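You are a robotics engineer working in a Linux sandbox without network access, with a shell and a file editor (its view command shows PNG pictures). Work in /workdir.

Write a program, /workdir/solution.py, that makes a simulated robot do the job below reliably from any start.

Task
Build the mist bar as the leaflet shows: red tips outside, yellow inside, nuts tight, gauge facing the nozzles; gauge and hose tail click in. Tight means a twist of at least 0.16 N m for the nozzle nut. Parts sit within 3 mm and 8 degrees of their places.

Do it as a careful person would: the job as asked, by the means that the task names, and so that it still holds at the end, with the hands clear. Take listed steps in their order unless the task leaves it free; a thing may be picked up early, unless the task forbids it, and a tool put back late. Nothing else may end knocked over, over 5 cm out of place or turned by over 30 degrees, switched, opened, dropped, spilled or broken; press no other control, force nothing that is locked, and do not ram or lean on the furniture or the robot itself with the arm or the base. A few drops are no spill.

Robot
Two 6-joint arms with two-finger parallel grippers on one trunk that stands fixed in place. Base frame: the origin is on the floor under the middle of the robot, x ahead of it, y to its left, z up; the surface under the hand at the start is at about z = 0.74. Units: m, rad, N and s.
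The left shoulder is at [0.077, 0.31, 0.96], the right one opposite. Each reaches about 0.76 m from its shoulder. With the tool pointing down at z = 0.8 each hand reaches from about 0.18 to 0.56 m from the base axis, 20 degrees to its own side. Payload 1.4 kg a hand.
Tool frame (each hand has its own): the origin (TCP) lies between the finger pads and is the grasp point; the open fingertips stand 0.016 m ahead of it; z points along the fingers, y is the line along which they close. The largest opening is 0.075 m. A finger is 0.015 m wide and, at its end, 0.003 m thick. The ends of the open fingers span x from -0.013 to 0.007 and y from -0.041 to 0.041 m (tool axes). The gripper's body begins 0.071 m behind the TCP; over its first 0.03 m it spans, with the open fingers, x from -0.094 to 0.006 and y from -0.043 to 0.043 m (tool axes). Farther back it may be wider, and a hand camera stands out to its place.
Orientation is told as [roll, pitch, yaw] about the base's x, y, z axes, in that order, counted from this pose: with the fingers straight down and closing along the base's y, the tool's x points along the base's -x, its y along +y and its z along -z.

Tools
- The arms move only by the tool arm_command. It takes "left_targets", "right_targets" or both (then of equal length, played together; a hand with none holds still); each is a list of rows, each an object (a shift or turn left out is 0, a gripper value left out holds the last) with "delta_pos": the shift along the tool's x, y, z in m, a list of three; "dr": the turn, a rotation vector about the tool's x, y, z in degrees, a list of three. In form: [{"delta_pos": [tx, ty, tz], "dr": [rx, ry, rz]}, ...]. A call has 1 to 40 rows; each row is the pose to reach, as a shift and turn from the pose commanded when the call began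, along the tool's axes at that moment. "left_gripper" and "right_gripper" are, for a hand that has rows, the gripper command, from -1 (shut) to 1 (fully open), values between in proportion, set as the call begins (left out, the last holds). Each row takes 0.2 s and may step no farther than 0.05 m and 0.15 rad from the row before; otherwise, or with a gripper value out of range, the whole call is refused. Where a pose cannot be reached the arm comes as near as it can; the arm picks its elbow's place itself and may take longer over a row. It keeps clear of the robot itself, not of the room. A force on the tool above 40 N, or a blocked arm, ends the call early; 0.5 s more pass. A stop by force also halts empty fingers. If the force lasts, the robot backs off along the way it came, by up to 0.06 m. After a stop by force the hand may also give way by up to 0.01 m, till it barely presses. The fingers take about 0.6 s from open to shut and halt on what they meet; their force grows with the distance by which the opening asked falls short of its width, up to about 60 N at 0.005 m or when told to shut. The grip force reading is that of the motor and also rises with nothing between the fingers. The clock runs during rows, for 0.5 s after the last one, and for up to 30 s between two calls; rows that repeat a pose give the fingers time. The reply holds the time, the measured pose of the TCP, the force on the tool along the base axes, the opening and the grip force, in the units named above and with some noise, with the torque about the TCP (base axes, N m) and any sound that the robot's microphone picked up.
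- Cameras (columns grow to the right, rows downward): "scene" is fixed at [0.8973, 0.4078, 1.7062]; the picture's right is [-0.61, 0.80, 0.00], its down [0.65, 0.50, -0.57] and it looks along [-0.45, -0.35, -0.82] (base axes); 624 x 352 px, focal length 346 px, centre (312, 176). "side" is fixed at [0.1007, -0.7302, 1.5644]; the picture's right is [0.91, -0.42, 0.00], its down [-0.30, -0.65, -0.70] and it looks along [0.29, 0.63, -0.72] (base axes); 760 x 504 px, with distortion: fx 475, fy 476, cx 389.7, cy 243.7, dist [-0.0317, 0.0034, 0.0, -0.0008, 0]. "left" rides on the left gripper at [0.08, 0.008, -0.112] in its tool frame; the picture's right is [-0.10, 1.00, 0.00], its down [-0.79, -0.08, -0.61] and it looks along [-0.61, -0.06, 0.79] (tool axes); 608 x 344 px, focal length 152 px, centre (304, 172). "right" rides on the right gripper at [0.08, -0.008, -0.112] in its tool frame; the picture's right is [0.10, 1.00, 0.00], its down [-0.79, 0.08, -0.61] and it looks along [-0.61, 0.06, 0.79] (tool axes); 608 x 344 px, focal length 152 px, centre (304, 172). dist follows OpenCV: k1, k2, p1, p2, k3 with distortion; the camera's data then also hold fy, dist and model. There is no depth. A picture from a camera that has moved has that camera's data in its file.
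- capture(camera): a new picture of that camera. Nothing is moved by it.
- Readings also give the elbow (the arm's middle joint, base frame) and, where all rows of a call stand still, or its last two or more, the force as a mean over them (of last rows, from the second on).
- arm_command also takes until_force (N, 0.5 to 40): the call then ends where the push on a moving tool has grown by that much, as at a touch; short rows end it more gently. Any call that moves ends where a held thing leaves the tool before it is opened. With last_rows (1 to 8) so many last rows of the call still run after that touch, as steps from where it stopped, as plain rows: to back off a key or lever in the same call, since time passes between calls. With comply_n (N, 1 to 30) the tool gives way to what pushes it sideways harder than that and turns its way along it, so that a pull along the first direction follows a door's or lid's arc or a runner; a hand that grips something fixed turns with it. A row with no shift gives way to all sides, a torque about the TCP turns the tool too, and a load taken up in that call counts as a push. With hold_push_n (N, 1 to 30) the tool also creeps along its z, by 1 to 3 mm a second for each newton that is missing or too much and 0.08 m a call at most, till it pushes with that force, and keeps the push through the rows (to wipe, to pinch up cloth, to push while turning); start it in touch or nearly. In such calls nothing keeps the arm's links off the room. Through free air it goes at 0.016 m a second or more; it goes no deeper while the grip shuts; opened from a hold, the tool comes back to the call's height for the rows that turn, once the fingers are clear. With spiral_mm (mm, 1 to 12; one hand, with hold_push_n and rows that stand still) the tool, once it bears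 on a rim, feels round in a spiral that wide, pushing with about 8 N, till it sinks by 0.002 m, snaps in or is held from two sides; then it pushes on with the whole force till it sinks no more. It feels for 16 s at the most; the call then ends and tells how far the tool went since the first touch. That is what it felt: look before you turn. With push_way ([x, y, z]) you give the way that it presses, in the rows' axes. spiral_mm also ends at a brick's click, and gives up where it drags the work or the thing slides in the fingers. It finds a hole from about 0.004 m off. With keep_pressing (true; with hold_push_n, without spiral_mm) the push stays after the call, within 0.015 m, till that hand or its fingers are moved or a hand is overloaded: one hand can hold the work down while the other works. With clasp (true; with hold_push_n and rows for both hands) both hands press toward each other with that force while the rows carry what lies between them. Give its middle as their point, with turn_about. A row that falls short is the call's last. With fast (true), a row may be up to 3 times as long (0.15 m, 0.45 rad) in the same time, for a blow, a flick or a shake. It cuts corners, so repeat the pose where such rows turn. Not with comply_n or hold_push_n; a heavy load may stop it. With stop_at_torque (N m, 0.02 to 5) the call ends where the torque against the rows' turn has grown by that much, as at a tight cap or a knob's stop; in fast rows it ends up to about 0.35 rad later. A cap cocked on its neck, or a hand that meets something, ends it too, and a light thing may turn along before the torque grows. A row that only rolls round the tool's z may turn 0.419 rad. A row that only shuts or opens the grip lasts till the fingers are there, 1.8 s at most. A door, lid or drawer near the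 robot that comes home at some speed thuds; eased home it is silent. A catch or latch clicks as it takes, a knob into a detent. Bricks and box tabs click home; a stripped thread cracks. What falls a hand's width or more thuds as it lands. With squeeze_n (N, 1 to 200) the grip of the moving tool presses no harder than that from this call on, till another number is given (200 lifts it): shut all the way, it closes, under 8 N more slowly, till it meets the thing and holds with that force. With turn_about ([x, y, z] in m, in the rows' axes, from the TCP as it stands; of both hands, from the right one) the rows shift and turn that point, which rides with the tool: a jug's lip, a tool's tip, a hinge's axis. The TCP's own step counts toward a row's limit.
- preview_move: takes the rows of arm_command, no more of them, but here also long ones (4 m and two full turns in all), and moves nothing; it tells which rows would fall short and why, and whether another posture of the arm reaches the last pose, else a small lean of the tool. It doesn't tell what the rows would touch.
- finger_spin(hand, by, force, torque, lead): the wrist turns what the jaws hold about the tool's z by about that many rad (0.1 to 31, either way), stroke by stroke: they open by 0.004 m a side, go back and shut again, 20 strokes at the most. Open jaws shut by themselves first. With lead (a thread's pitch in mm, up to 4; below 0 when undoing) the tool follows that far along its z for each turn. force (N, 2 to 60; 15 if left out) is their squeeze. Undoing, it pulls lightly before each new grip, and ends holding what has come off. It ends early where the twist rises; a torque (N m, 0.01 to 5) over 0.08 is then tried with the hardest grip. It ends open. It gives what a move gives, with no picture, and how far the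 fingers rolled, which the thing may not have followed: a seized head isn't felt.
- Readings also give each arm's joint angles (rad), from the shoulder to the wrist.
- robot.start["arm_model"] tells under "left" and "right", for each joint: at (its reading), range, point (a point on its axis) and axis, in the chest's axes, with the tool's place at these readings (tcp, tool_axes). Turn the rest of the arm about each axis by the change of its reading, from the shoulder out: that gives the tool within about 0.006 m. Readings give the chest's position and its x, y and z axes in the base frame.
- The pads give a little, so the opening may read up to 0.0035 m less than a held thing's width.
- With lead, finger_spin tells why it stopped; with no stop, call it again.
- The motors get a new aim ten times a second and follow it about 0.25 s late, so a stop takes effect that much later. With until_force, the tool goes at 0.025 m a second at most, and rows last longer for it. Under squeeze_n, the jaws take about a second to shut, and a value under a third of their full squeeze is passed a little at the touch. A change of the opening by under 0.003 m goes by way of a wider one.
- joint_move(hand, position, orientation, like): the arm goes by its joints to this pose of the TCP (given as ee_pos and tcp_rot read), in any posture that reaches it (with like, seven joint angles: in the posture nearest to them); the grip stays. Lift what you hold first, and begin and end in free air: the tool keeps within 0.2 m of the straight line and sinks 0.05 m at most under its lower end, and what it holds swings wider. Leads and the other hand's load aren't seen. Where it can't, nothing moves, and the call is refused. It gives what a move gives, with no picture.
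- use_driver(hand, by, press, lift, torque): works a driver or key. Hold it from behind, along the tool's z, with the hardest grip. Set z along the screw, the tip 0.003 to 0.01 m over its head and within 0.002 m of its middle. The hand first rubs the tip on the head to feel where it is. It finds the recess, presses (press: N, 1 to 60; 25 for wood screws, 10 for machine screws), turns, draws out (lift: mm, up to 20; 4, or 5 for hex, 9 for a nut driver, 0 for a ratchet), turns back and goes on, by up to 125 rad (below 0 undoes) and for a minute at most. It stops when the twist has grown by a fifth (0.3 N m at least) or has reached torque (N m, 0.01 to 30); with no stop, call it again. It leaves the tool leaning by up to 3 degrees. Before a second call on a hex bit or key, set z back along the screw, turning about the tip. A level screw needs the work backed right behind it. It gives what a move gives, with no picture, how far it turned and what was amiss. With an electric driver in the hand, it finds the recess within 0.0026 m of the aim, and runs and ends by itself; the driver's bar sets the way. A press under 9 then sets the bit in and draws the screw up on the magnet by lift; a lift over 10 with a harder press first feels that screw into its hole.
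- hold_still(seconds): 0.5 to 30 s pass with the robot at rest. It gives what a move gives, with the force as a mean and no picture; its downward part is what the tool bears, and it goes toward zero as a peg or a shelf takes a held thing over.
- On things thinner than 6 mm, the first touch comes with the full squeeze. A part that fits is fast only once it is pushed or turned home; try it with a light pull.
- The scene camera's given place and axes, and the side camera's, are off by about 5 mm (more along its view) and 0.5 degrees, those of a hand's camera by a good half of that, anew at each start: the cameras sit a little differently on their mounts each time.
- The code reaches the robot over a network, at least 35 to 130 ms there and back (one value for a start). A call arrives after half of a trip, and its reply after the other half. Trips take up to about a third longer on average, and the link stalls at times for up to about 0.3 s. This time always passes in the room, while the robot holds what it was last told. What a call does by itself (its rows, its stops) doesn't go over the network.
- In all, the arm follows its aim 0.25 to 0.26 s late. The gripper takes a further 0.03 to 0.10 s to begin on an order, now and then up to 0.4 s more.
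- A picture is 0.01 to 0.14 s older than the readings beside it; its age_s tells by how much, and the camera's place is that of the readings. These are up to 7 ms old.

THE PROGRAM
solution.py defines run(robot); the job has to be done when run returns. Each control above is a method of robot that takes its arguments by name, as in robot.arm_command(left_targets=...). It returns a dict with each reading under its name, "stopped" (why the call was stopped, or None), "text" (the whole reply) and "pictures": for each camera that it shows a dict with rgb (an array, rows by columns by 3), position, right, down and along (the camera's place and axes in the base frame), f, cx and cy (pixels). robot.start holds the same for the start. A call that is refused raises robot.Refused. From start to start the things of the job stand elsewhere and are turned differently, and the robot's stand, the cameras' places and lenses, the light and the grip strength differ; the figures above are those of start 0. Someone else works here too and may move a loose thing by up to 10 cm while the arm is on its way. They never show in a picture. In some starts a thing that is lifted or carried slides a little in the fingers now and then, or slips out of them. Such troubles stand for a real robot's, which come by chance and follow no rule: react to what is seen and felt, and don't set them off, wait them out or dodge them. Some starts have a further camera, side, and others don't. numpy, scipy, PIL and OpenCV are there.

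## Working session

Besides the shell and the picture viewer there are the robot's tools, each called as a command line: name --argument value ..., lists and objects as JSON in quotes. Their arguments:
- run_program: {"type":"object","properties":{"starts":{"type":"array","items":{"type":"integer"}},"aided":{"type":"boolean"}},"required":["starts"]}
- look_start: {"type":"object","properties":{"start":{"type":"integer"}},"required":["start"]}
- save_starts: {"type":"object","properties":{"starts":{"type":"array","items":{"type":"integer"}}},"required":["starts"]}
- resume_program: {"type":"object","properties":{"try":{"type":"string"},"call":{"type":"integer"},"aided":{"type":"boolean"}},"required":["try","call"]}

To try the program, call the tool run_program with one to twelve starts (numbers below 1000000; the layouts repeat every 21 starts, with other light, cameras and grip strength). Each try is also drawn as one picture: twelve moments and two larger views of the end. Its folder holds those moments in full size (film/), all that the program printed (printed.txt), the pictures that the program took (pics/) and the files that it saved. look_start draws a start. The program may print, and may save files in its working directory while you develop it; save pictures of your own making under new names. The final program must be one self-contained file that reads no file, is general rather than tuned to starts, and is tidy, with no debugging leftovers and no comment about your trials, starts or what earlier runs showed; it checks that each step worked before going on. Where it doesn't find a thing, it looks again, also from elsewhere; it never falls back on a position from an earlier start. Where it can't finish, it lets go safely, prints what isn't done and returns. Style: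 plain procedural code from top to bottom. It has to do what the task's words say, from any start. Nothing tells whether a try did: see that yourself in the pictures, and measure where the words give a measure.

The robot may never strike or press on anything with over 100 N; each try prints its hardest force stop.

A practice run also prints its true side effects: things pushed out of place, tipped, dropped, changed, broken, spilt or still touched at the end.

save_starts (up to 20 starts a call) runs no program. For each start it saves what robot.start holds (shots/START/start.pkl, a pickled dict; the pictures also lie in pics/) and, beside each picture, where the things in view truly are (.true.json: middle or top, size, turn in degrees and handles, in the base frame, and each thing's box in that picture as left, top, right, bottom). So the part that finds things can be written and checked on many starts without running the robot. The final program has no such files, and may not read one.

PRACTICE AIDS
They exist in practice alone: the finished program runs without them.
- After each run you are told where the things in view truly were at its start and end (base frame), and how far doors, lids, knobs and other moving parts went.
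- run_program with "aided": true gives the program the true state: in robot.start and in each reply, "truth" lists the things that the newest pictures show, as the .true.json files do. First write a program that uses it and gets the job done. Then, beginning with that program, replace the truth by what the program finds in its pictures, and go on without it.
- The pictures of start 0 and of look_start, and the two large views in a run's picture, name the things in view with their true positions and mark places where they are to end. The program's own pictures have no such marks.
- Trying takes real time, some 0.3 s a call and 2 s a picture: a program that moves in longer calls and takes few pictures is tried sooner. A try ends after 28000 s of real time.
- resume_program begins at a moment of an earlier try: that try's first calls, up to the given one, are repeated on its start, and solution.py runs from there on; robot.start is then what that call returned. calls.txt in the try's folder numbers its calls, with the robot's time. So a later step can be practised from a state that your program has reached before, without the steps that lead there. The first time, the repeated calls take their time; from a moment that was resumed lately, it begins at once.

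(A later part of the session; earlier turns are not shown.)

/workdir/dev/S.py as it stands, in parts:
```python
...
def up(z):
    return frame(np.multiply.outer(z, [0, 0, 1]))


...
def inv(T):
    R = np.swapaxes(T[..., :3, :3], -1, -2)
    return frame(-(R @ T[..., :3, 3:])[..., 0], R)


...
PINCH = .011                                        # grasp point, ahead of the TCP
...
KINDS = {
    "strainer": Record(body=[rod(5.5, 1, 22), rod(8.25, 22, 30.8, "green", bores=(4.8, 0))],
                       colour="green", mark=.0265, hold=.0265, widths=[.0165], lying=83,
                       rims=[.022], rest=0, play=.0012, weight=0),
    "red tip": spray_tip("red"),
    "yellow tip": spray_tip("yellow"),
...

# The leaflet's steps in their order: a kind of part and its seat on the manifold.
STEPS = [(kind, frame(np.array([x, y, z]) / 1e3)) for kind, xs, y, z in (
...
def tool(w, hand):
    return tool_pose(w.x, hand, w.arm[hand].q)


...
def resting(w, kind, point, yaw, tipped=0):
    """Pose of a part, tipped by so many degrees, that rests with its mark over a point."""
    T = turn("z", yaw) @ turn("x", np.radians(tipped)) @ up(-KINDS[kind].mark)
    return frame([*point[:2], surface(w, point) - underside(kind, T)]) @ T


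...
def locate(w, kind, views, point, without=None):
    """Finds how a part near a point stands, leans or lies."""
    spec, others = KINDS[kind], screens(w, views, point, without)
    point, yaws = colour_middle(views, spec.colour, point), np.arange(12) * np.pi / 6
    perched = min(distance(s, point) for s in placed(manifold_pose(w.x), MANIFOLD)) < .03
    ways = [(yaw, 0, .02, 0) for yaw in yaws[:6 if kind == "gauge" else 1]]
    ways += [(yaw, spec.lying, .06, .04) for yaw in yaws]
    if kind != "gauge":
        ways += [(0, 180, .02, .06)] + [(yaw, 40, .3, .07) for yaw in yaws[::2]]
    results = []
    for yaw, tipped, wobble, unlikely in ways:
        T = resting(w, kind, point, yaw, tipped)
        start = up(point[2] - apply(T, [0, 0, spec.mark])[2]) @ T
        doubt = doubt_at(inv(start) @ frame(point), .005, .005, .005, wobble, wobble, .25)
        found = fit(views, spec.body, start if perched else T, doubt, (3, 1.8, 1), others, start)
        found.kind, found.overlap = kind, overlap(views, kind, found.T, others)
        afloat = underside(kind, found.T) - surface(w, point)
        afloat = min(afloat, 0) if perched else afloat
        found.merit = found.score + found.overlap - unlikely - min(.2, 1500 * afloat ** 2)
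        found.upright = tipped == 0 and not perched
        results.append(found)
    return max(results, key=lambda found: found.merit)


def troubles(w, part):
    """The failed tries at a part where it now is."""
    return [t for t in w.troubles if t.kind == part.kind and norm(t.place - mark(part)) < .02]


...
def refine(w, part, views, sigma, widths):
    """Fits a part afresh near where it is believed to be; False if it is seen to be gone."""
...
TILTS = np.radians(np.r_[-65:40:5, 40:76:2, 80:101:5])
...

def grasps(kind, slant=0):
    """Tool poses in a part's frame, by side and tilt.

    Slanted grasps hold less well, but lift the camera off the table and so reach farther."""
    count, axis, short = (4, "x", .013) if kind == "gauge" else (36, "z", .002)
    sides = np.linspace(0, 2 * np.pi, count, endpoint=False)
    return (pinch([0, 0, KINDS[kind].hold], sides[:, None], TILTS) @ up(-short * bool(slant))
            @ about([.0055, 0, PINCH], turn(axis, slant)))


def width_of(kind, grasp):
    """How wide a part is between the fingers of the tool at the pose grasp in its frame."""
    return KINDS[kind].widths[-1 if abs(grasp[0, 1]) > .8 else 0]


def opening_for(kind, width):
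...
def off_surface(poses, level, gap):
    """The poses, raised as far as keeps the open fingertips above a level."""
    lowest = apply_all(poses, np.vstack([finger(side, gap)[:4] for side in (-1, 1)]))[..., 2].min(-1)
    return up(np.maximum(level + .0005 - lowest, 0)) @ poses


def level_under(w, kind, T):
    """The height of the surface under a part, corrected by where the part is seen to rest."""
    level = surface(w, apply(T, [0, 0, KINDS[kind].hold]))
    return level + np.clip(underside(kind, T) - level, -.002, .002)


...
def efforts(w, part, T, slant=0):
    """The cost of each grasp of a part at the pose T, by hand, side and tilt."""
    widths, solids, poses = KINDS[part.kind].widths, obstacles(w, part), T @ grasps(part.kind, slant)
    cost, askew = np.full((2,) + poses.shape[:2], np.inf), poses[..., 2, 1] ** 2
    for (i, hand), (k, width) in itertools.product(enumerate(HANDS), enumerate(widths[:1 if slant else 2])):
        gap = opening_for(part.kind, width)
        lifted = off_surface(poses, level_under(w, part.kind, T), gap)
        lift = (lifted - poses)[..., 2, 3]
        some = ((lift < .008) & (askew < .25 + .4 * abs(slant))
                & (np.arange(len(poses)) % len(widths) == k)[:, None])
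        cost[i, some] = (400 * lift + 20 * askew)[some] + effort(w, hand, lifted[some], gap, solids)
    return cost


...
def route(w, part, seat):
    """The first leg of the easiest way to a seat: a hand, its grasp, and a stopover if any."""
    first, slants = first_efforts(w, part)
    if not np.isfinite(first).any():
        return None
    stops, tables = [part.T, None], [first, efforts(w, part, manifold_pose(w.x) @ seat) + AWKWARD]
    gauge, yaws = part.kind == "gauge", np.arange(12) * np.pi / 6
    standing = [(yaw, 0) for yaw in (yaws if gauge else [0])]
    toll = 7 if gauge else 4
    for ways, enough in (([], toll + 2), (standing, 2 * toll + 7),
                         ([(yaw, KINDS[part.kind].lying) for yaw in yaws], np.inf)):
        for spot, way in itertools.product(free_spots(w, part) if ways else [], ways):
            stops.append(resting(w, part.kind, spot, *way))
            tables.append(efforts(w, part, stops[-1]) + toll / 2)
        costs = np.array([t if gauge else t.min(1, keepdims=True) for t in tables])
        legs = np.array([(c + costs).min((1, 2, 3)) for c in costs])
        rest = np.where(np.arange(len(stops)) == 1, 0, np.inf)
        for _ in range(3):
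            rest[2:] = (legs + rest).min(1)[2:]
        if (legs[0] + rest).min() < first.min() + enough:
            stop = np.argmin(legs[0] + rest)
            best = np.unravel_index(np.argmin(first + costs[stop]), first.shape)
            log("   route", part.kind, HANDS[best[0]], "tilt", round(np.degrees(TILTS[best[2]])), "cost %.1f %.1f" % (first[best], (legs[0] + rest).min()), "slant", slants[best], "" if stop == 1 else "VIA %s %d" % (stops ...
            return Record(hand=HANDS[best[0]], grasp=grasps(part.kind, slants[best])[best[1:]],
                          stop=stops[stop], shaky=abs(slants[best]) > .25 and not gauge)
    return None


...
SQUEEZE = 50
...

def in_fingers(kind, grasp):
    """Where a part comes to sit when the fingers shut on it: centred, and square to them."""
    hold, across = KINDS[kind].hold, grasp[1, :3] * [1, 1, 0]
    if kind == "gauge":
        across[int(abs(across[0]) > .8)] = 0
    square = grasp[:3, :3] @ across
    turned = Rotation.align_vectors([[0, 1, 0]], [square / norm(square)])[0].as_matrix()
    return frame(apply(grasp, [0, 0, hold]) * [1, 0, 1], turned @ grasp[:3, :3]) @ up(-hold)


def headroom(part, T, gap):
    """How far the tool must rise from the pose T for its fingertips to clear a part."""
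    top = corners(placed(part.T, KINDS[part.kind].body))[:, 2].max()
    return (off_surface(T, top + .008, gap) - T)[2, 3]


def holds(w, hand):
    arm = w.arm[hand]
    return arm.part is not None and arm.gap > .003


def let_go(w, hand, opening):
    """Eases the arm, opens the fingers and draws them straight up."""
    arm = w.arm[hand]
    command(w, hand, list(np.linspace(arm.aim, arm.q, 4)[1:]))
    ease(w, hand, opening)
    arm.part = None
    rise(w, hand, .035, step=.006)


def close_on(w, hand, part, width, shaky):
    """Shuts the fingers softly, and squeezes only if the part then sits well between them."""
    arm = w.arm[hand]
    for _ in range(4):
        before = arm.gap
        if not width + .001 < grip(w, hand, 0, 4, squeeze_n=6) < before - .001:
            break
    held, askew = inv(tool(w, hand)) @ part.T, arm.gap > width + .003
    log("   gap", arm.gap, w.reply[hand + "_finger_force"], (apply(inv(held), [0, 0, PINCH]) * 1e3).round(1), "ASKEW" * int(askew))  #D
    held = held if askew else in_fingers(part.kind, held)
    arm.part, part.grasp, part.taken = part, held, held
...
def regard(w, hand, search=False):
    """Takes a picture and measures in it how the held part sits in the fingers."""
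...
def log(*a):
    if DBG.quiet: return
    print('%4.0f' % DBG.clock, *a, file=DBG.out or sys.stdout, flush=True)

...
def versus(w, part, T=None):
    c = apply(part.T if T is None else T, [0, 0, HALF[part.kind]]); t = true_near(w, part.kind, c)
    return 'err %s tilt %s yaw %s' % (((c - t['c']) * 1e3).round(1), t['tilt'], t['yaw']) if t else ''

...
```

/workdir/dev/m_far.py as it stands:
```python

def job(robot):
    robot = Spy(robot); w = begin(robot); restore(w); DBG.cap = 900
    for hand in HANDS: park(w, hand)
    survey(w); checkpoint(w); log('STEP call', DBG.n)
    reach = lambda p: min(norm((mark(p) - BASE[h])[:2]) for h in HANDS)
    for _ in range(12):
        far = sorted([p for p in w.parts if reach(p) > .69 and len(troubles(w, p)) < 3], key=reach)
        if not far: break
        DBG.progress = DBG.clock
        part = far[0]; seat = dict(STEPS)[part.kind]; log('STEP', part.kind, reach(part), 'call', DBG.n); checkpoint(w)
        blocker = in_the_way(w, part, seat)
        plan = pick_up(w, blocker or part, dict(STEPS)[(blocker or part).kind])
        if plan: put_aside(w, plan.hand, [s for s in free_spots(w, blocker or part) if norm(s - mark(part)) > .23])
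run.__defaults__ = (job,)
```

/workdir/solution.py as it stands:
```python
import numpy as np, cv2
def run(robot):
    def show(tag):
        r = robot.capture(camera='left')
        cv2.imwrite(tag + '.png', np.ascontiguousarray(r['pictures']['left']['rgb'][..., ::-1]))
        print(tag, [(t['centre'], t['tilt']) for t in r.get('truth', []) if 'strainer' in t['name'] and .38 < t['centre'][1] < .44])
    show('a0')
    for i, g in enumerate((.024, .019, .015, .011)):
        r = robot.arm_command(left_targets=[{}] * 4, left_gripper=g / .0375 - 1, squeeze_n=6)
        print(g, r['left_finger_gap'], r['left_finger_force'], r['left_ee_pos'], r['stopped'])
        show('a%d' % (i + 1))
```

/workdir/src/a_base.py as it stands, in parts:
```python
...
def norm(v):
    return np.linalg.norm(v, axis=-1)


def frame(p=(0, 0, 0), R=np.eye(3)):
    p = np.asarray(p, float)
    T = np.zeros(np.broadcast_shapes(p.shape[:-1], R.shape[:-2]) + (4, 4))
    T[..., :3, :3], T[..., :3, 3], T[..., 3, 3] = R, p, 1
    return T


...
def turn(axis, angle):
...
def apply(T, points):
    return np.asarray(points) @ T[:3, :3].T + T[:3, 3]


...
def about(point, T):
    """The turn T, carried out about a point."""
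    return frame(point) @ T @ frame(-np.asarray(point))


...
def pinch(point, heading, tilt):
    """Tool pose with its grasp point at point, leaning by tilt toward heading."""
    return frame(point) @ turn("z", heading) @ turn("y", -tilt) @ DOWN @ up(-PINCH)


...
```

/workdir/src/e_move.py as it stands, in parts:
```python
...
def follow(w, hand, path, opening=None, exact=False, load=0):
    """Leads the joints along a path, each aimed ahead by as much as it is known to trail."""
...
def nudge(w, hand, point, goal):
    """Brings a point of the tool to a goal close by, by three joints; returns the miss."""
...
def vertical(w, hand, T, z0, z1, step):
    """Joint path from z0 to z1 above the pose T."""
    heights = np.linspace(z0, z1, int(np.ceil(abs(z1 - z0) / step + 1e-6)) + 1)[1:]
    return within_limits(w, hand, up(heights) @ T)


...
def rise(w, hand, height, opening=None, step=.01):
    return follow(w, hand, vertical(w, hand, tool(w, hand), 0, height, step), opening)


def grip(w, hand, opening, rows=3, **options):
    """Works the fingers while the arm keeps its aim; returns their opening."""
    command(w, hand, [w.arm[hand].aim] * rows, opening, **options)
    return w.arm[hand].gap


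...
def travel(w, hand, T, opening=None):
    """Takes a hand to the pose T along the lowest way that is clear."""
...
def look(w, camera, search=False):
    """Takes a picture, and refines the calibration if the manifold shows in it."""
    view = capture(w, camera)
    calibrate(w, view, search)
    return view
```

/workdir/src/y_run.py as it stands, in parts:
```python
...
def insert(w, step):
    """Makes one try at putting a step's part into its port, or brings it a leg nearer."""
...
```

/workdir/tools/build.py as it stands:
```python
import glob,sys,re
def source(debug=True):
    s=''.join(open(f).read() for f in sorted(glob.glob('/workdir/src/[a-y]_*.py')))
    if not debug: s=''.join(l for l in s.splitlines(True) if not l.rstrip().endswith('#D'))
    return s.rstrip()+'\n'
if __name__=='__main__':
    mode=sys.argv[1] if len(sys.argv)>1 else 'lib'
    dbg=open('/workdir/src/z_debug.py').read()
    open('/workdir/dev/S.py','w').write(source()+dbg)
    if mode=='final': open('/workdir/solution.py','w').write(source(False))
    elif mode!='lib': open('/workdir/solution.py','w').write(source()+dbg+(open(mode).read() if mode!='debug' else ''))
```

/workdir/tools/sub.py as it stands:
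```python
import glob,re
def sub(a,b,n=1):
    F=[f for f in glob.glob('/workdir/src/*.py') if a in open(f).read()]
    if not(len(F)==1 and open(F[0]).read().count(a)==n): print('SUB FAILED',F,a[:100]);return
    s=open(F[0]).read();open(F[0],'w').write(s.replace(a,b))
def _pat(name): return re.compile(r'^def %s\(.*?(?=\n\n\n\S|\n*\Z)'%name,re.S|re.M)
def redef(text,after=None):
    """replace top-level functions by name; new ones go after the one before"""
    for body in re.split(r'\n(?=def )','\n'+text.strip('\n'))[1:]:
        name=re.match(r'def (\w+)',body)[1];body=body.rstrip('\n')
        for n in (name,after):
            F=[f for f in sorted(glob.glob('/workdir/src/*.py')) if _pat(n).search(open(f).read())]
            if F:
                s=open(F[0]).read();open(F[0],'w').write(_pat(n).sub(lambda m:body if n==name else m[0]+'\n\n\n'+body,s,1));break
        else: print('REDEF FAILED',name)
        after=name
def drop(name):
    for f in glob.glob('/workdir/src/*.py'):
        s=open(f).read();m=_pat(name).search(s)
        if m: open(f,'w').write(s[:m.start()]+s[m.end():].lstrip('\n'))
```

```bash
cd /workdir; python - <<'E'
import sys; sys.path.insert(0,'tools')
from sub import *
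sub("""    T = turn("z", yaw) @ turn("x", np.radians(tipped)) @ up(-KINDS[kind].mark)""",
"""    axis = "y" if tipped == ON_RIM else "x"
    T = turn("z", yaw) @ turn(axis, np.radians(tipped)) @ up(-KINDS[kind].mark)""")
sub("""# The leaflet's steps in their order""","""ON_RIM = 68                                         # the lean of a gauge that lies on its rim

# The leaflet's steps in their order""")
sub("}\n\nON_RIM","}\nON_RIM")
sub("""    if kind != "gauge":
        ways += [(0, 180""","""    if kind == "gauge":
        ways += [(yaw, ON_RIM, .1, .06) for yaw in yaws]
    else:
        ways += [(0, 180""")
redef('''
def grasps(kind, slant=0):
    """Tool poses in a part's frame, by side and tilt.

    Slanted grasps hold less well, but lift the camera off the table and so reach farther.
    The gauge is instead taken at an angle to its dial, and turns as the fingers shut."""
    hold = [0, 0, KINDS[kind].hold]
    if kind == "gauge":
        return pinch(hold, np.arange(4)[:, None] * np.pi / 2 + slant, TILTS) @ up(-.013 * bool(slant))
    return (pinch(hold, np.arange(36)[:, None] * np.pi / 18, TILTS) @ up(-.0015 * bool(slant))
            @ about([.0055, 0, PINCH], turn("z", slant)))

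def opening_for(kind, width, slant=0):
    return min(width + (.028 if kind == "gauge" else .016) + .007 * abs(slant), .075)
''')
sub("        gap = opening_for(part.kind, width)\n","        gap = opening_for(part.kind, width, slant)\n")
sub("stop=stops[stop], shaky=abs(slants[best]) > .25 and not gauge)","stop=stops[stop], slant=slants[best], shaky=abs(slants[best]) > .25 and not gauge)")
redef('''
def in_fingers(kind, grasp):
    """Where a part comes to sit when the fingers shut on it: centred, and square to them."""
    if kind == "gauge":
        grasp = grasp @ turn("z", np.angle(complex(*grasp[1, :2]) ** 4) / 4)
    hold, square = KINDS[kind].hold, grasp[:3, :2] @ grasp[1, :2]
    turned = Rotation.align_vectors([[0, 1, 0]], [square / norm(square)])[0].as_matrix()
    return frame(apply(grasp, [0, 0, hold]) * [1, 0, 1], turned @ grasp[:3, :3]) @ up(-hold)

def close_on(w, hand, part, width, shaky):
    """Shuts the fingers softly, and squeezes only if the part then sits well between them."""
    arm = w.arm[hand]
    grip(w, hand, width + .004, 4, squeeze_n=6)
    for _ in range(4):
        before = arm.gap
        if not width + .001 < grip(w, hand, 0, 4) < before - .001:
            break
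    held, askew = inv(tool(w, hand)) @ part.T, shaky and arm.gap > width + .003
    log("   gap", arm.gap, w.reply[hand + "_finger_force"], (apply(inv(held), [0, 0, PINCH]) * 1e3).round(1), "ASKEW" * int(askew))  #D
    held = held if askew else in_fingers(part.kind, held)
    arm.part, part.grasp, part.taken = part, held, held
    if shaky or abs(arm.gap - width) > .004:
        return shaky and width - .002 < arm.gap < width + .01
    if width < .02 and len(troubles(w, part)) < 2:
        regard(w, hand)
        if norm(((part.grasp - held) @ up(KINDS[part.kind].hold))[:3, 3]) > .003:
            return False
    return abs(grip(w, hand, 0, 4, squeeze_n=SQUEEZE) - width) < .0025

def take(w, hand, part, plan):
    """Brings the fingers round a part by sight, and grips it; False if that fails."""
    arm, width = w.arm[hand], width_of(part.kind, plan.grasp)
    part.opening = opening_for(part.kind, width, plan.slant)
    goal = off_surface(part.T @ plan.grasp, level_under(w, part.kind, part.T), part.opening)
    hover, nudges = headroom(part, goal, part.opening), 0
    travel(w, hand, up(hover) @ goal, part.opening)
    view = look(w, hand)
    there = refine(w, part, part.views + [view], .004, (3, 1.8, 1))
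    for attempt in range(6):
        there = there and not arm.adrift and refine(w, part, [view], .001, (2.5, 1.5, .8))
        goal = off_surface(part.T @ plan.grasp, level_under(w, part.kind, part.T), part.opening)
        miss = ((goal - tool(w, hand)) @ up(PINCH))[:3, 3]
        log("   take", attempt, (miss * 1e3).round(1), versus(w, part))  #D
        if not there or norm(miss) < .001 + .0008 * nudges or attempt == 5:
            break
        if norm(miss) < .007:
            nudge(w, hand, [0, 0, PINCH], apply(goal, [0, 0, PINCH]))
            nudges += 1
        else:
            follow(w, hand, vertical(w, hand, goal, -miss[2], .001, .004), exact=True)
        view = look(w, hand)
    if there and norm(miss) < .004:
        if abs(plan.slant) > .7 and goal[2, 3] > (part.T @ plan.grasp)[2, 3]:
            rise(w, hand, -.008, step=.002)         # the lower finger is to skim the table
        if close_on(w, hand, part, width, plan.shaky):
            return True
    arm.part = None
    grip(w, hand, part.opening)
    rise(w, hand, hover)
    return False
''')
E
python tools/build.py dev/m_far.py
```

```text
(no output)
```

run_program --starts '[41,62,83,104,20,29,16]' --aided true

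```text
start 41: the program ran to its end; ended at 252 s after 99 calls; force stops 0; side effects: none; picture: runs/023_start41/film.png
truly, at the start (base frame, m): mist bar manifold middle [0.517, 0.138, 0.775], turned 87.0 degrees; nozzle strainer middle [0.497, 0.3, 0.755], turned -130.0 degrees; red spray tip middle [0.392, 0.406, 0.749], turned 173.0 degrees; nozzle strainer middle [0.399, 0.179, 0.755], turned 142.0 degrees; yellow spray tip middle [0.796, 0.43, 0.749], turned 124.0 degrees; nozzle strainer middle [0.414, 0.23, 0.755], turned 84.0 degrees; yellow spray tip middle [0.644, 0.316, 0.757], turned 37.0 degrees; nozzle strainer middle [0.406, 0.27, 0.755], turned -32.0 degrees; red spray tip middle [0.549, 0.62, 0.749], turned 61.0 degrees; nozzle nut middle [0.542, -0.253, 0.759], turned -103.0 degrees; nozzle nut middle [0.388, 0.118, 0.751], turned -154.0 degrees; nozzle nut middle [0.522, -0.151, 0.759], turned 118.0 degrees; nozzle nut middle [0.43, -0.115, 0.759], turned 65.0 degrees; pressure gauge middle [0.473, 0.621, 0.779], turned -170.0 degrees; hose tail middle [0.611, -0.224, 0.776], turned -5.0 degrees; white fittings board middle [0.549, -0.171, 0.749], turned -96.0 degrees
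truly, at the end (base frame, m): mist bar manifold middle [0.517, 0.138, 0.775], turned 87.0 degrees; nozzle strainer middle [0.497, 0.3, 0.755], turned -130.0 degrees; red spray tip middle [0.392, 0.406, 0.749], turned 173.0 degrees; nozzle strainer middle [0.399, 0.179, 0.755], turned 142.0 degrees; yellow spray tip middle [0.669, 0.262, 0.748], turned -64.0 degrees; nozzle strainer middle [0.414, 0.23, 0.755], turned 84.0 degrees; yellow spray tip middle [0.644, 0.316, 0.757], turned 37.0 degrees; nozzle strainer middle [0.406, 0.27, 0.755], turned -32.0 degrees; red spray tip middle [0.549, 0.62, 0.749], turned 61.0 degrees; nozzle nut middle [0.542, -0.253, 0.759], turned -103.0 degrees; nozzle nut middle [0.388, 0.118, 0.751], turned -154.0 degrees; nozzle nut middle [0.522, -0.151, 0.759], turned 118.0 degrees; nozzle nut middle [0.43, -0.115, 0.759], turned 65.0 degrees; pressure gauge middle [0.473, 0.621, 0.779], turned -170.0 degrees; hose tail middle [0.611, -0.224, 0.776], turned -5.0 degrees; white parts board middle [0.557, 0.435, 0.75], turned -90.0 degrees
fitted 0
sim 252 s, real 403 s, cpu 97 s, 39 views, 260 MB

start 62: the program ran to its end; ended at 252 s after 97 calls; force stops 0; side effects: none; picture: runs/023_start62/film.png
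truly, at the start (base frame, m): mist bar manifold middle [0.517, 0.138, 0.775], turned 87.0 degrees; nozzle strainer middle [0.497, 0.3, 0.755], turned -130.0 degrees; red spray tip middle [0.392, 0.406, 0.749], turned 173.0 degrees; nozzle strainer middle [0.399, 0.179, 0.755], turned 142.0 degrees; yellow spray tip middle [0.796, 0.43, 0.749], turned 124.0 degrees; nozzle strainer middle [0.414, 0.23, 0.755], turned 84.0 degrees; yellow spray tip middle [0.644, 0.316, 0.757], turned 37.0 degrees; nozzle strainer middle [0.406, 0.27, 0.755], turned -32.0 degrees; red spray tip middle [0.549, 0.62, 0.749], turned 61.0 degrees; nozzle nut middle [0.542, -0.253, 0.759], turned -103.0 degrees; nozzle nut middle [0.388, 0.118, 0.751], turned -154.0 degrees; nozzle nut middle [0.522, -0.151, 0.759], turned 118.0 degrees; nozzle nut middle [0.43, -0.115, 0.759], turned 65.0 degrees; pressure gauge middle [0.473, 0.621, 0.779], turned -170.0 degrees; hose tail middle [0.611, -0.224, 0.776], turned -5.0 degrees; white parts board middle [0.557, 0.435, 0.75], turned -90.0 degrees
truly, at the end (base frame, m): mist bar manifold middle [0.517, 0.138, 0.775], turned 87.0 degrees; nozzle strainer middle [0.497, 0.3, 0.755], turned -130.0 degrees; red spray tip middle [0.392, 0.406, 0.749], turned 173.0 degrees; nozzle strainer middle [0.399, 0.179, 0.755], turned 142.0 degrees; yellow spray tip middle [0.666, 0.225, 0.748], turned -145.0 degrees; nozzle strainer middle [0.414, 0.23, 0.755], turned 84.0 degrees; yellow spray tip middle [0.644, 0.316, 0.757], turned 37.0 degrees; nozzle strainer middle [0.406, 0.27, 0.755], turned -32.0 degrees; red spray tip middle [0.549, 0.62, 0.749], turned 61.0 degrees; nozzle nut middle [0.542, -0.253, 0.759], turned -103.0 degrees; nozzle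 nut middle [0.388, 0.118, 0.751], turned -154.0 degrees; nozzle nut middle [0.522, -0.151, 0.759], turned 118.0 degrees; nozzle nut middle [0.43, -0.115, 0.759], turned 65.0 degrees; pressure gauge middle [0.473, 0.621, 0.779], turned -170.0 degrees; hose tail middle [0.611, -0.224, 0.776], turned -5.0 degrees; white parts board middle [0.557, 0.435, 0.75], turned -90.0 degrees
fitted 0
sim 252 s, real 342 s, cpu 95 s, 38 views, 260 MB

start 83: the program ran to its end; ended at 344 s after 158 calls; force stops 0; side effects: none; picture: runs/023_start83/film.png
truly, at the start (base frame, m): mist bar manifold middle [0.517, 0.138, 0.775], turned 87.0 degrees; nozzle strainer middle [0.497, 0.3, 0.755], turned -130.0 degrees; red spray tip middle [0.392, 0.406, 0.749], turned 173.0 degrees; nozzle strainer middle [0.399, 0.179, 0.755], turned 142.0 degrees; yellow spray tip middle [0.796, 0.43, 0.749], turned 124.0 degrees; nozzle strainer middle [0.414, 0.23, 0.755], turned 84.0 degrees; yellow spray tip middle [0.644, 0.316, 0.757], turned 37.0 degrees; nozzle strainer middle [0.406, 0.27, 0.755], turned -32.0 degrees; red spray tip middle [0.549, 0.62, 0.749], turned 61.0 degrees; nozzle nut middle [0.542, -0.253, 0.759], turned -103.0 degrees; nozzle nut middle [0.388, 0.118, 0.751], turned -154.0 degrees; nozzle nut middle [0.522, -0.151, 0.759], turned 118.0 degrees; nozzle nut middle [0.43, -0.115, 0.759], turned 65.0 degrees; pressure gauge middle [0.473, 0.621, 0.779], turned -170.0 degrees; hose tail middle [0.611, -0.224, 0.776], turned -5.0 degrees; white fittings board middle [0.549, -0.171, 0.749], turned -96.0 degrees
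truly, at the end (base frame, m): mist bar manifold middle [0.517, 0.138, 0.775], turned 87.0 degrees; nozzle strainer middle [0.497, 0.3, 0.755], turned -130.0 degrees; red spray tip middle [0.392, 0.406, 0.749], turned 173.0 degrees; nozzle strainer middle [0.399, 0.179, 0.755], turned 142.0 degrees; yellow spray tip middle [0.796, 0.443, 0.749], turned 123.0 degrees; nozzle strainer middle [0.414, 0.23, 0.755], turned 84.0 degrees; yellow spray tip middle [0.644, 0.316, 0.757], turned 37.0 degrees; nozzle strainer middle [0.406, 0.27, 0.755], turned -32.0 degrees; red spray tip middle [0.549, 0.62, 0.749], turned 61.0 degrees; nozzle nut middle [0.542, -0.253, 0.759], turned -103.0 degrees; nozzle nut middle [0.388, 0.118, 0.751], turned -154.0 degrees; nozzle nut middle [0.522, -0.151, 0.759], turned 118.0 degrees; nozzle nut middle [0.43, -0.115, 0.759], turned 65.0 degrees; pressure gauge middle [0.473, 0.621, 0.779], turned -170.0 degrees; hose tail middle [0.611, -0.224, 0.776], turned -5.0 degrees; white parts board middle [0.557, 0.435, 0.75], turned -90.0 degrees
fitted 0
sim 344 s, real 500 s, cpu 143 s, 65 views, 260 MB

start 104: the program ran to its end; ended at 305 s after 132 calls; force stops 0; side effects: none; picture: runs/023_start104/film.png
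truly, at the start (base frame, m): mist bar manifold middle [0.517, 0.138, 0.775], turned 87.0 degrees; nozzle strainer middle [0.497, 0.3, 0.755], turned -130.0 degrees; red spray tip middle [0.392, 0.406, 0.749], turned 173.0 degrees; nozzle strainer middle [0.399, 0.179, 0.755], turned 142.0 degrees; yellow spray tip middle [0.796, 0.43, 0.749], turned 124.0 degrees; nozzle strainer middle [0.414, 0.23, 0.755], turned 84.0 degrees; yellow spray tip middle [0.644, 0.316, 0.757], turned 37.0 degrees; nozzle strainer middle [0.406, 0.27, 0.755], turned -32.0 degrees; red spray tip middle [0.549, 0.62, 0.749], turned 61.0 degrees; nozzle nut middle [0.542, -0.253, 0.759], turned -103.0 degrees; nozzle nut middle [0.388, 0.118, 0.751], turned -154.0 degrees; nozzle nut middle [0.522, -0.151, 0.759], turned 118.0 degrees; nozzle nut middle [0.43, -0.115, 0.759], turned 65.0 degrees; pressure gauge middle [0.473, 0.621, 0.779], turned -170.0 degrees; hose tail middle [0.611, -0.224, 0.776], turned -5.0 degrees; white parts board middle [0.557, 0.435, 0.75], turned -90.0 degrees
truly, at the end (base frame, m): mist bar manifold middle [0.517, 0.138, 0.775], turned 87.0 degrees; nozzle strainer middle [0.497, 0.3, 0.755], turned -130.0 degrees; red spray tip middle [0.392, 0.406, 0.749], turned 173.0 degrees; nozzle strainer middle [0.399, 0.179, 0.755], turned 142.0 degrees; yellow spray tip middle [0.701, 0.243, 0.749], turned 58.0 degrees; nozzle strainer middle [0.414, 0.23, 0.755], turned 84.0 degrees; yellow spray tip middle [0.644, 0.316, 0.757], turned 37.0 degrees; nozzle strainer middle [0.406, 0.27, 0.755], turned -32.0 degrees; red spray tip middle [0.549, 0.62, 0.749], turned 61.0 degrees; nozzle nut middle [0.542, -0.253, 0.759], turned -103.0 degrees; nozzle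 nut middle [0.388, 0.118, 0.751], turned -154.0 degrees; nozzle nut middle [0.522, -0.151, 0.759], turned 118.0 degrees; nozzle nut middle [0.43, -0.115, 0.759], turned 65.0 degrees; pressure gauge middle [0.473, 0.621, 0.779], turned -170.0 degrees; hose tail middle [0.611, -0.224, 0.776], turned -5.0 degrees; mist bar leaflet middle [0.87, 0.1, 0.873], turned -103.0 degrees
fitted 0
sim 305 s, real 460 s, cpu 114 s, 46 views, 260 MB

start 20: the program ran to its end; ended at 523 s after 252 calls; force stops 0; side effects: none; picture: runs/023_start20/film.png
truly, at the start (base frame, m): mist bar manifold middle [0.517, 0.138, 0.775], turned 87.0 degrees; nozzle strainer middle [0.497, 0.3, 0.755], turned -130.0 degrees; red spray tip middle [0.392, 0.406, 0.749], turned 173.0 degrees; nozzle strainer middle [0.399, 0.179, 0.755], turned 142.0 degrees; yellow spray tip middle [0.796, 0.43, 0.749], turned 124.0 degrees; nozzle strainer middle [0.414, 0.23, 0.755], turned 84.0 degrees; yellow spray tip middle [0.644, 0.316, 0.757], turned 37.0 degrees; nozzle strainer middle [0.406, 0.27, 0.755], turned -32.0 degrees; red spray tip middle [0.549, 0.62, 0.749], turned 61.0 degrees; nozzle nut middle [0.542, -0.253, 0.759], turned -103.0 degrees; nozzle nut middle [0.388, 0.118, 0.751], turned -154.0 degrees; nozzle nut middle [0.522, -0.151, 0.759], turned 118.0 degrees; nozzle nut middle [0.43, -0.115, 0.759], turned 65.0 degrees; pressure gauge middle [0.473, 0.621, 0.779], turned -170.0 degrees; hose tail middle [0.611, -0.224, 0.776], turned -5.0 degrees; white fittings board middle [0.549, -0.171, 0.749], turned -96.0 degrees
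truly, at the end (base frame, m): mist bar manifold middle [0.517, 0.138, 0.775], turned 87.0 degrees; nozzle strainer middle [0.497, 0.3, 0.755], turned -130.0 degrees; red spray tip middle [0.392, 0.406, 0.749], turned 173.0 degrees; nozzle strainer middle [0.399, 0.179, 0.755], turned 142.0 degrees; yellow spray tip middle [0.789, 0.462, 0.748], turned -137.0 degrees; nozzle strainer middle [0.414, 0.23, 0.755], turned 84.0 degrees; yellow spray tip middle [0.644, 0.316, 0.757], turned 37.0 degrees; nozzle strainer middle [0.406, 0.27, 0.755], turned -32.0 degrees; red spray tip middle [0.549, 0.62, 0.749], turned 61.0 degrees; nozzle nut middle [0.542, -0.253, 0.759], turned -103.0 degrees; nozzle nut middle [0.388, 0.118, 0.751], turned -154.0 degrees; nozzle nut middle [0.522, -0.151, 0.759], turned 118.0 degrees; nozzle nut middle [0.43, -0.115, 0.759], turned 65.0 degrees; pressure gauge middle [0.473, 0.621, 0.779], turned -170.0 degrees; hose tail middle [0.611, -0.224, 0.776], turned -5.0 degrees; white parts board middle [0.557, 0.435, 0.75], turned -90.0 degrees
fitted 0
sim 523 s, real 623 s, cpu 181 s, 99 views, 260 MB

start 29: the program ran to its end; ended at 565 s after 266 calls; force stops 0; side effects: none; picture: runs/023_start29/film.png
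truly, at the start (base frame, m): mist bar manifold middle [0.495, 0.048, 0.775], turned -138.0 degrees; nozzle strainer middle [0.787, 0.466, 0.755], turned -109.0 degrees; red spray tip middle [0.773, 0.237, 0.757], turned 114.0 degrees; nozzle strainer middle [0.511, 0.227, 0.755], turned -99.0 degrees; yellow spray tip middle [0.748, 0.132, 0.757], turned -118.0 degrees; nozzle strainer middle [0.761, 0.403, 0.763], turned 78.0 degrees; yellow spray tip middle [0.581, 0.183, 0.749], turned 71.0 degrees; nozzle strainer middle [0.546, -0.068, 0.755], turned 106.0 degrees; red spray tip middle [0.723, 0.372, 0.757], turned -50.0 degrees; nozzle nut middle [0.503, -0.112, 0.751], turned 170.0 degrees; nozzle nut middle [0.229, -0.16, 0.759], turned 54.0 degrees; nozzle nut middle [0.348, 0.138, 0.751], turned 22.0 degrees; nozzle nut middle [0.364, -0.087, 0.759], turned 47.0 degrees; pressure gauge middle [0.795, 0.178, 0.787], turned 120.0 degrees; hose tail middle [0.451, 0.168, 0.768], turned -90.0 degrees; white fittings board middle [0.286, -0.165, 0.749], turned -133.0 degrees
truly, at the end (base frame, m): mist bar manifold middle [0.495, 0.048, 0.775], turned -138.0 degrees; nozzle strainer middle [0.676, 0.311, 0.756], turned -42.0 degrees; red spray tip middle [0.688, 0.159, 0.757], turned 93.0 degrees; nozzle strainer middle [0.511, 0.227, 0.755], turned -99.0 degrees; yellow spray tip middle [0.292, -0.117, 0.757], turned 174.0 degrees; nozzle strainer middle [0.28, -0.041, 0.763], turned -12.0 degrees; yellow spray tip middle [0.581, 0.183, 0.749], turned 71.0 degrees; nozzle strainer middle [0.616, -0.078, 0.748], turned 67.0 degrees; red spray tip middle [0.723, 0.372, 0.757], turned -50.0 degrees; nozzle nut middle [0.503, -0.112, 0.751], turned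 170.0 degrees; nozzle nut middle [0.229, -0.16, 0.759], turned 54.0 degrees; nozzle nut middle [0.348, 0.138, 0.751], turned 22.0 degrees; nozzle nut middle [0.364, -0.087, 0.759], turned 47.0 degrees; pressure gauge middle [0.879, 0.163, 0.751], turned 2.0 degrees; hose tail middle [0.451, 0.168, 0.768], turned -90.0 degrees; white parts board middle [0.708, 0.274, 0.75], turned -136.0 degrees
fitted 0
sim 565 s, real 630 s, cpu 168 s, 96 views, 260 MB

start 16: the program ran to its end; ended at 300 s after 121 calls; force stops 0; side effects: none; picture: runs/023_start16/film.png
truly, at the start (base frame, m): mist bar manifold middle [0.519, -0.106, 0.775], turned 89.0 degrees; nozzle strainer middle [0.694, 0.221, 0.755], turned 18.0 degrees; red spray tip middle [0.399, 0.17, 0.757], turned 103.0 degrees; nozzle strainer middle [0.611, 0.245, 0.763], turned 138.0 degrees; yellow spray tip middle [0.757, 0.126, 0.749], turned 23.0 degrees; nozzle strainer middle [0.35, -0.119, 0.755], turned 175.0 degrees; yellow spray tip middle [0.337, 0.198, 0.749], turned -76.0 degrees; nozzle strainer middle [0.744, 0.18, 0.755], turned -74.0 degrees; red spray tip middle [0.534, 0.111, 0.757], turned 30.0 degrees; nozzle nut middle [0.539, -0.313, 0.759], turned 92.0 degrees; nozzle nut middle [0.418, -0.244, 0.755], turned -176.0 degrees; nozzle nut middle [0.414, -0.548, 0.751], turned 137.0 degrees; nozzle nut middle [0.49, -0.303, 0.759], turned -165.0 degrees; pressure gauge middle [0.599, 0.065, 0.787], turned 128.0 degrees; hose tail middle [0.34, -0.322, 0.768], turned 147.0 degrees; white fittings board middle [0.522, -0.387, 0.749], turned -91.0 degrees
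truly, at the end (base frame, m): mist bar manifold middle [0.519, -0.106, 0.775], turned 89.0 degrees; nozzle strainer middle [0.694, 0.221, 0.755], turned 18.0 degrees; red spray tip middle [0.399, 0.17, 0.757], turned 103.0 degrees; nozzle strainer middle [0.611, 0.245, 0.763], turned 138.0 degrees; yellow spray tip middle [0.703, 0.308, 0.749], turned 71.0 degrees; nozzle strainer middle [0.35, -0.119, 0.755], turned 175.0 degrees; yellow spray tip middle [0.337, 0.198, 0.749], turned -76.0 degrees; nozzle strainer middle [0.465, 0.352, 0.755], turned -52.0 degrees; red spray tip middle [0.534, 0.111, 0.757], turned 30.0 degrees; nozzle nut middle [0.539, -0.313, 0.759], turned 92.0 degrees; nozzle nut middle [0.418, -0.244, 0.755], turned -176.0 degrees; nozzle nut middle [0.414, -0.548, 0.751], turned 137.0 degrees; nozzle nut middle [0.49, -0.303, 0.759], turned -165.0 degrees; pressure gauge middle [0.599, 0.065, 0.787], turned 128.0 degrees; hose tail middle [0.34, -0.322, 0.768], turned 147.0 degrees; white parts board middle [0.507, 0.185, 0.75], turned -90.0 degrees
fitted 0
sim 300 s, real 438 s, cpu 108 s, 47 views, 260 MB
```

```bash
cd /workdir; ls; ls src tools dev; wc -l src/*; ls -d */ | head -50
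```

```text
dev
pics
runs
shots
solution.py
src
start0
tools
v
dev:
S.py
__pycache__
cal.pkl
m_env.py
m_far.py
m_fric.py
m_nudge.py
m_survey.py
m_tip.py
playa.pkl
playb.pkl
v0.py
x0.py
x1.py

src:
a_base.py
b_shapes.py
c_see.py
d_calib.py
e_move.py
f_survey.py
g_plan.py
h_hand.py
y_run.py
z_debug.py

tools:
build.py
calls.py
common.py
crop.py
dips.py
fr.py
g
jumps.py
lib.py
mock0.py
mont.py
pv.py
q1.py
q10.py
q11.py
q12.py
q13.py
q14.py
q15.py
q16.py
q17.py
q18.py
q19.py
q2.py
q20.py
q21.py
q22.py
q23.py
q24.py
q3.py
q4.py
q5.py
q6.py
q7.py
q8.py
q9.py
r1.py
r2.py
r3.py
r4.py
r5.py
r6.py
sub.py
t1.py
t2.py
t3.py
t4.py
t5.py
t6.py
t7.py
t8.py
takes.py
  150 src/a_base.py
   99 src/b_shapes.py
  177 src/c_see.py
  174 src/d_calib.py
  299 src/e_move.py
  217 src/f_survey.py
  298 src/g_plan.py
  346 src/h_hand.py
  130 src/y_run.py
   90 src/z_debug.py
 1980 total
dev/
pics/
runs/
shots/
src/
start0/
tools/
v/
```

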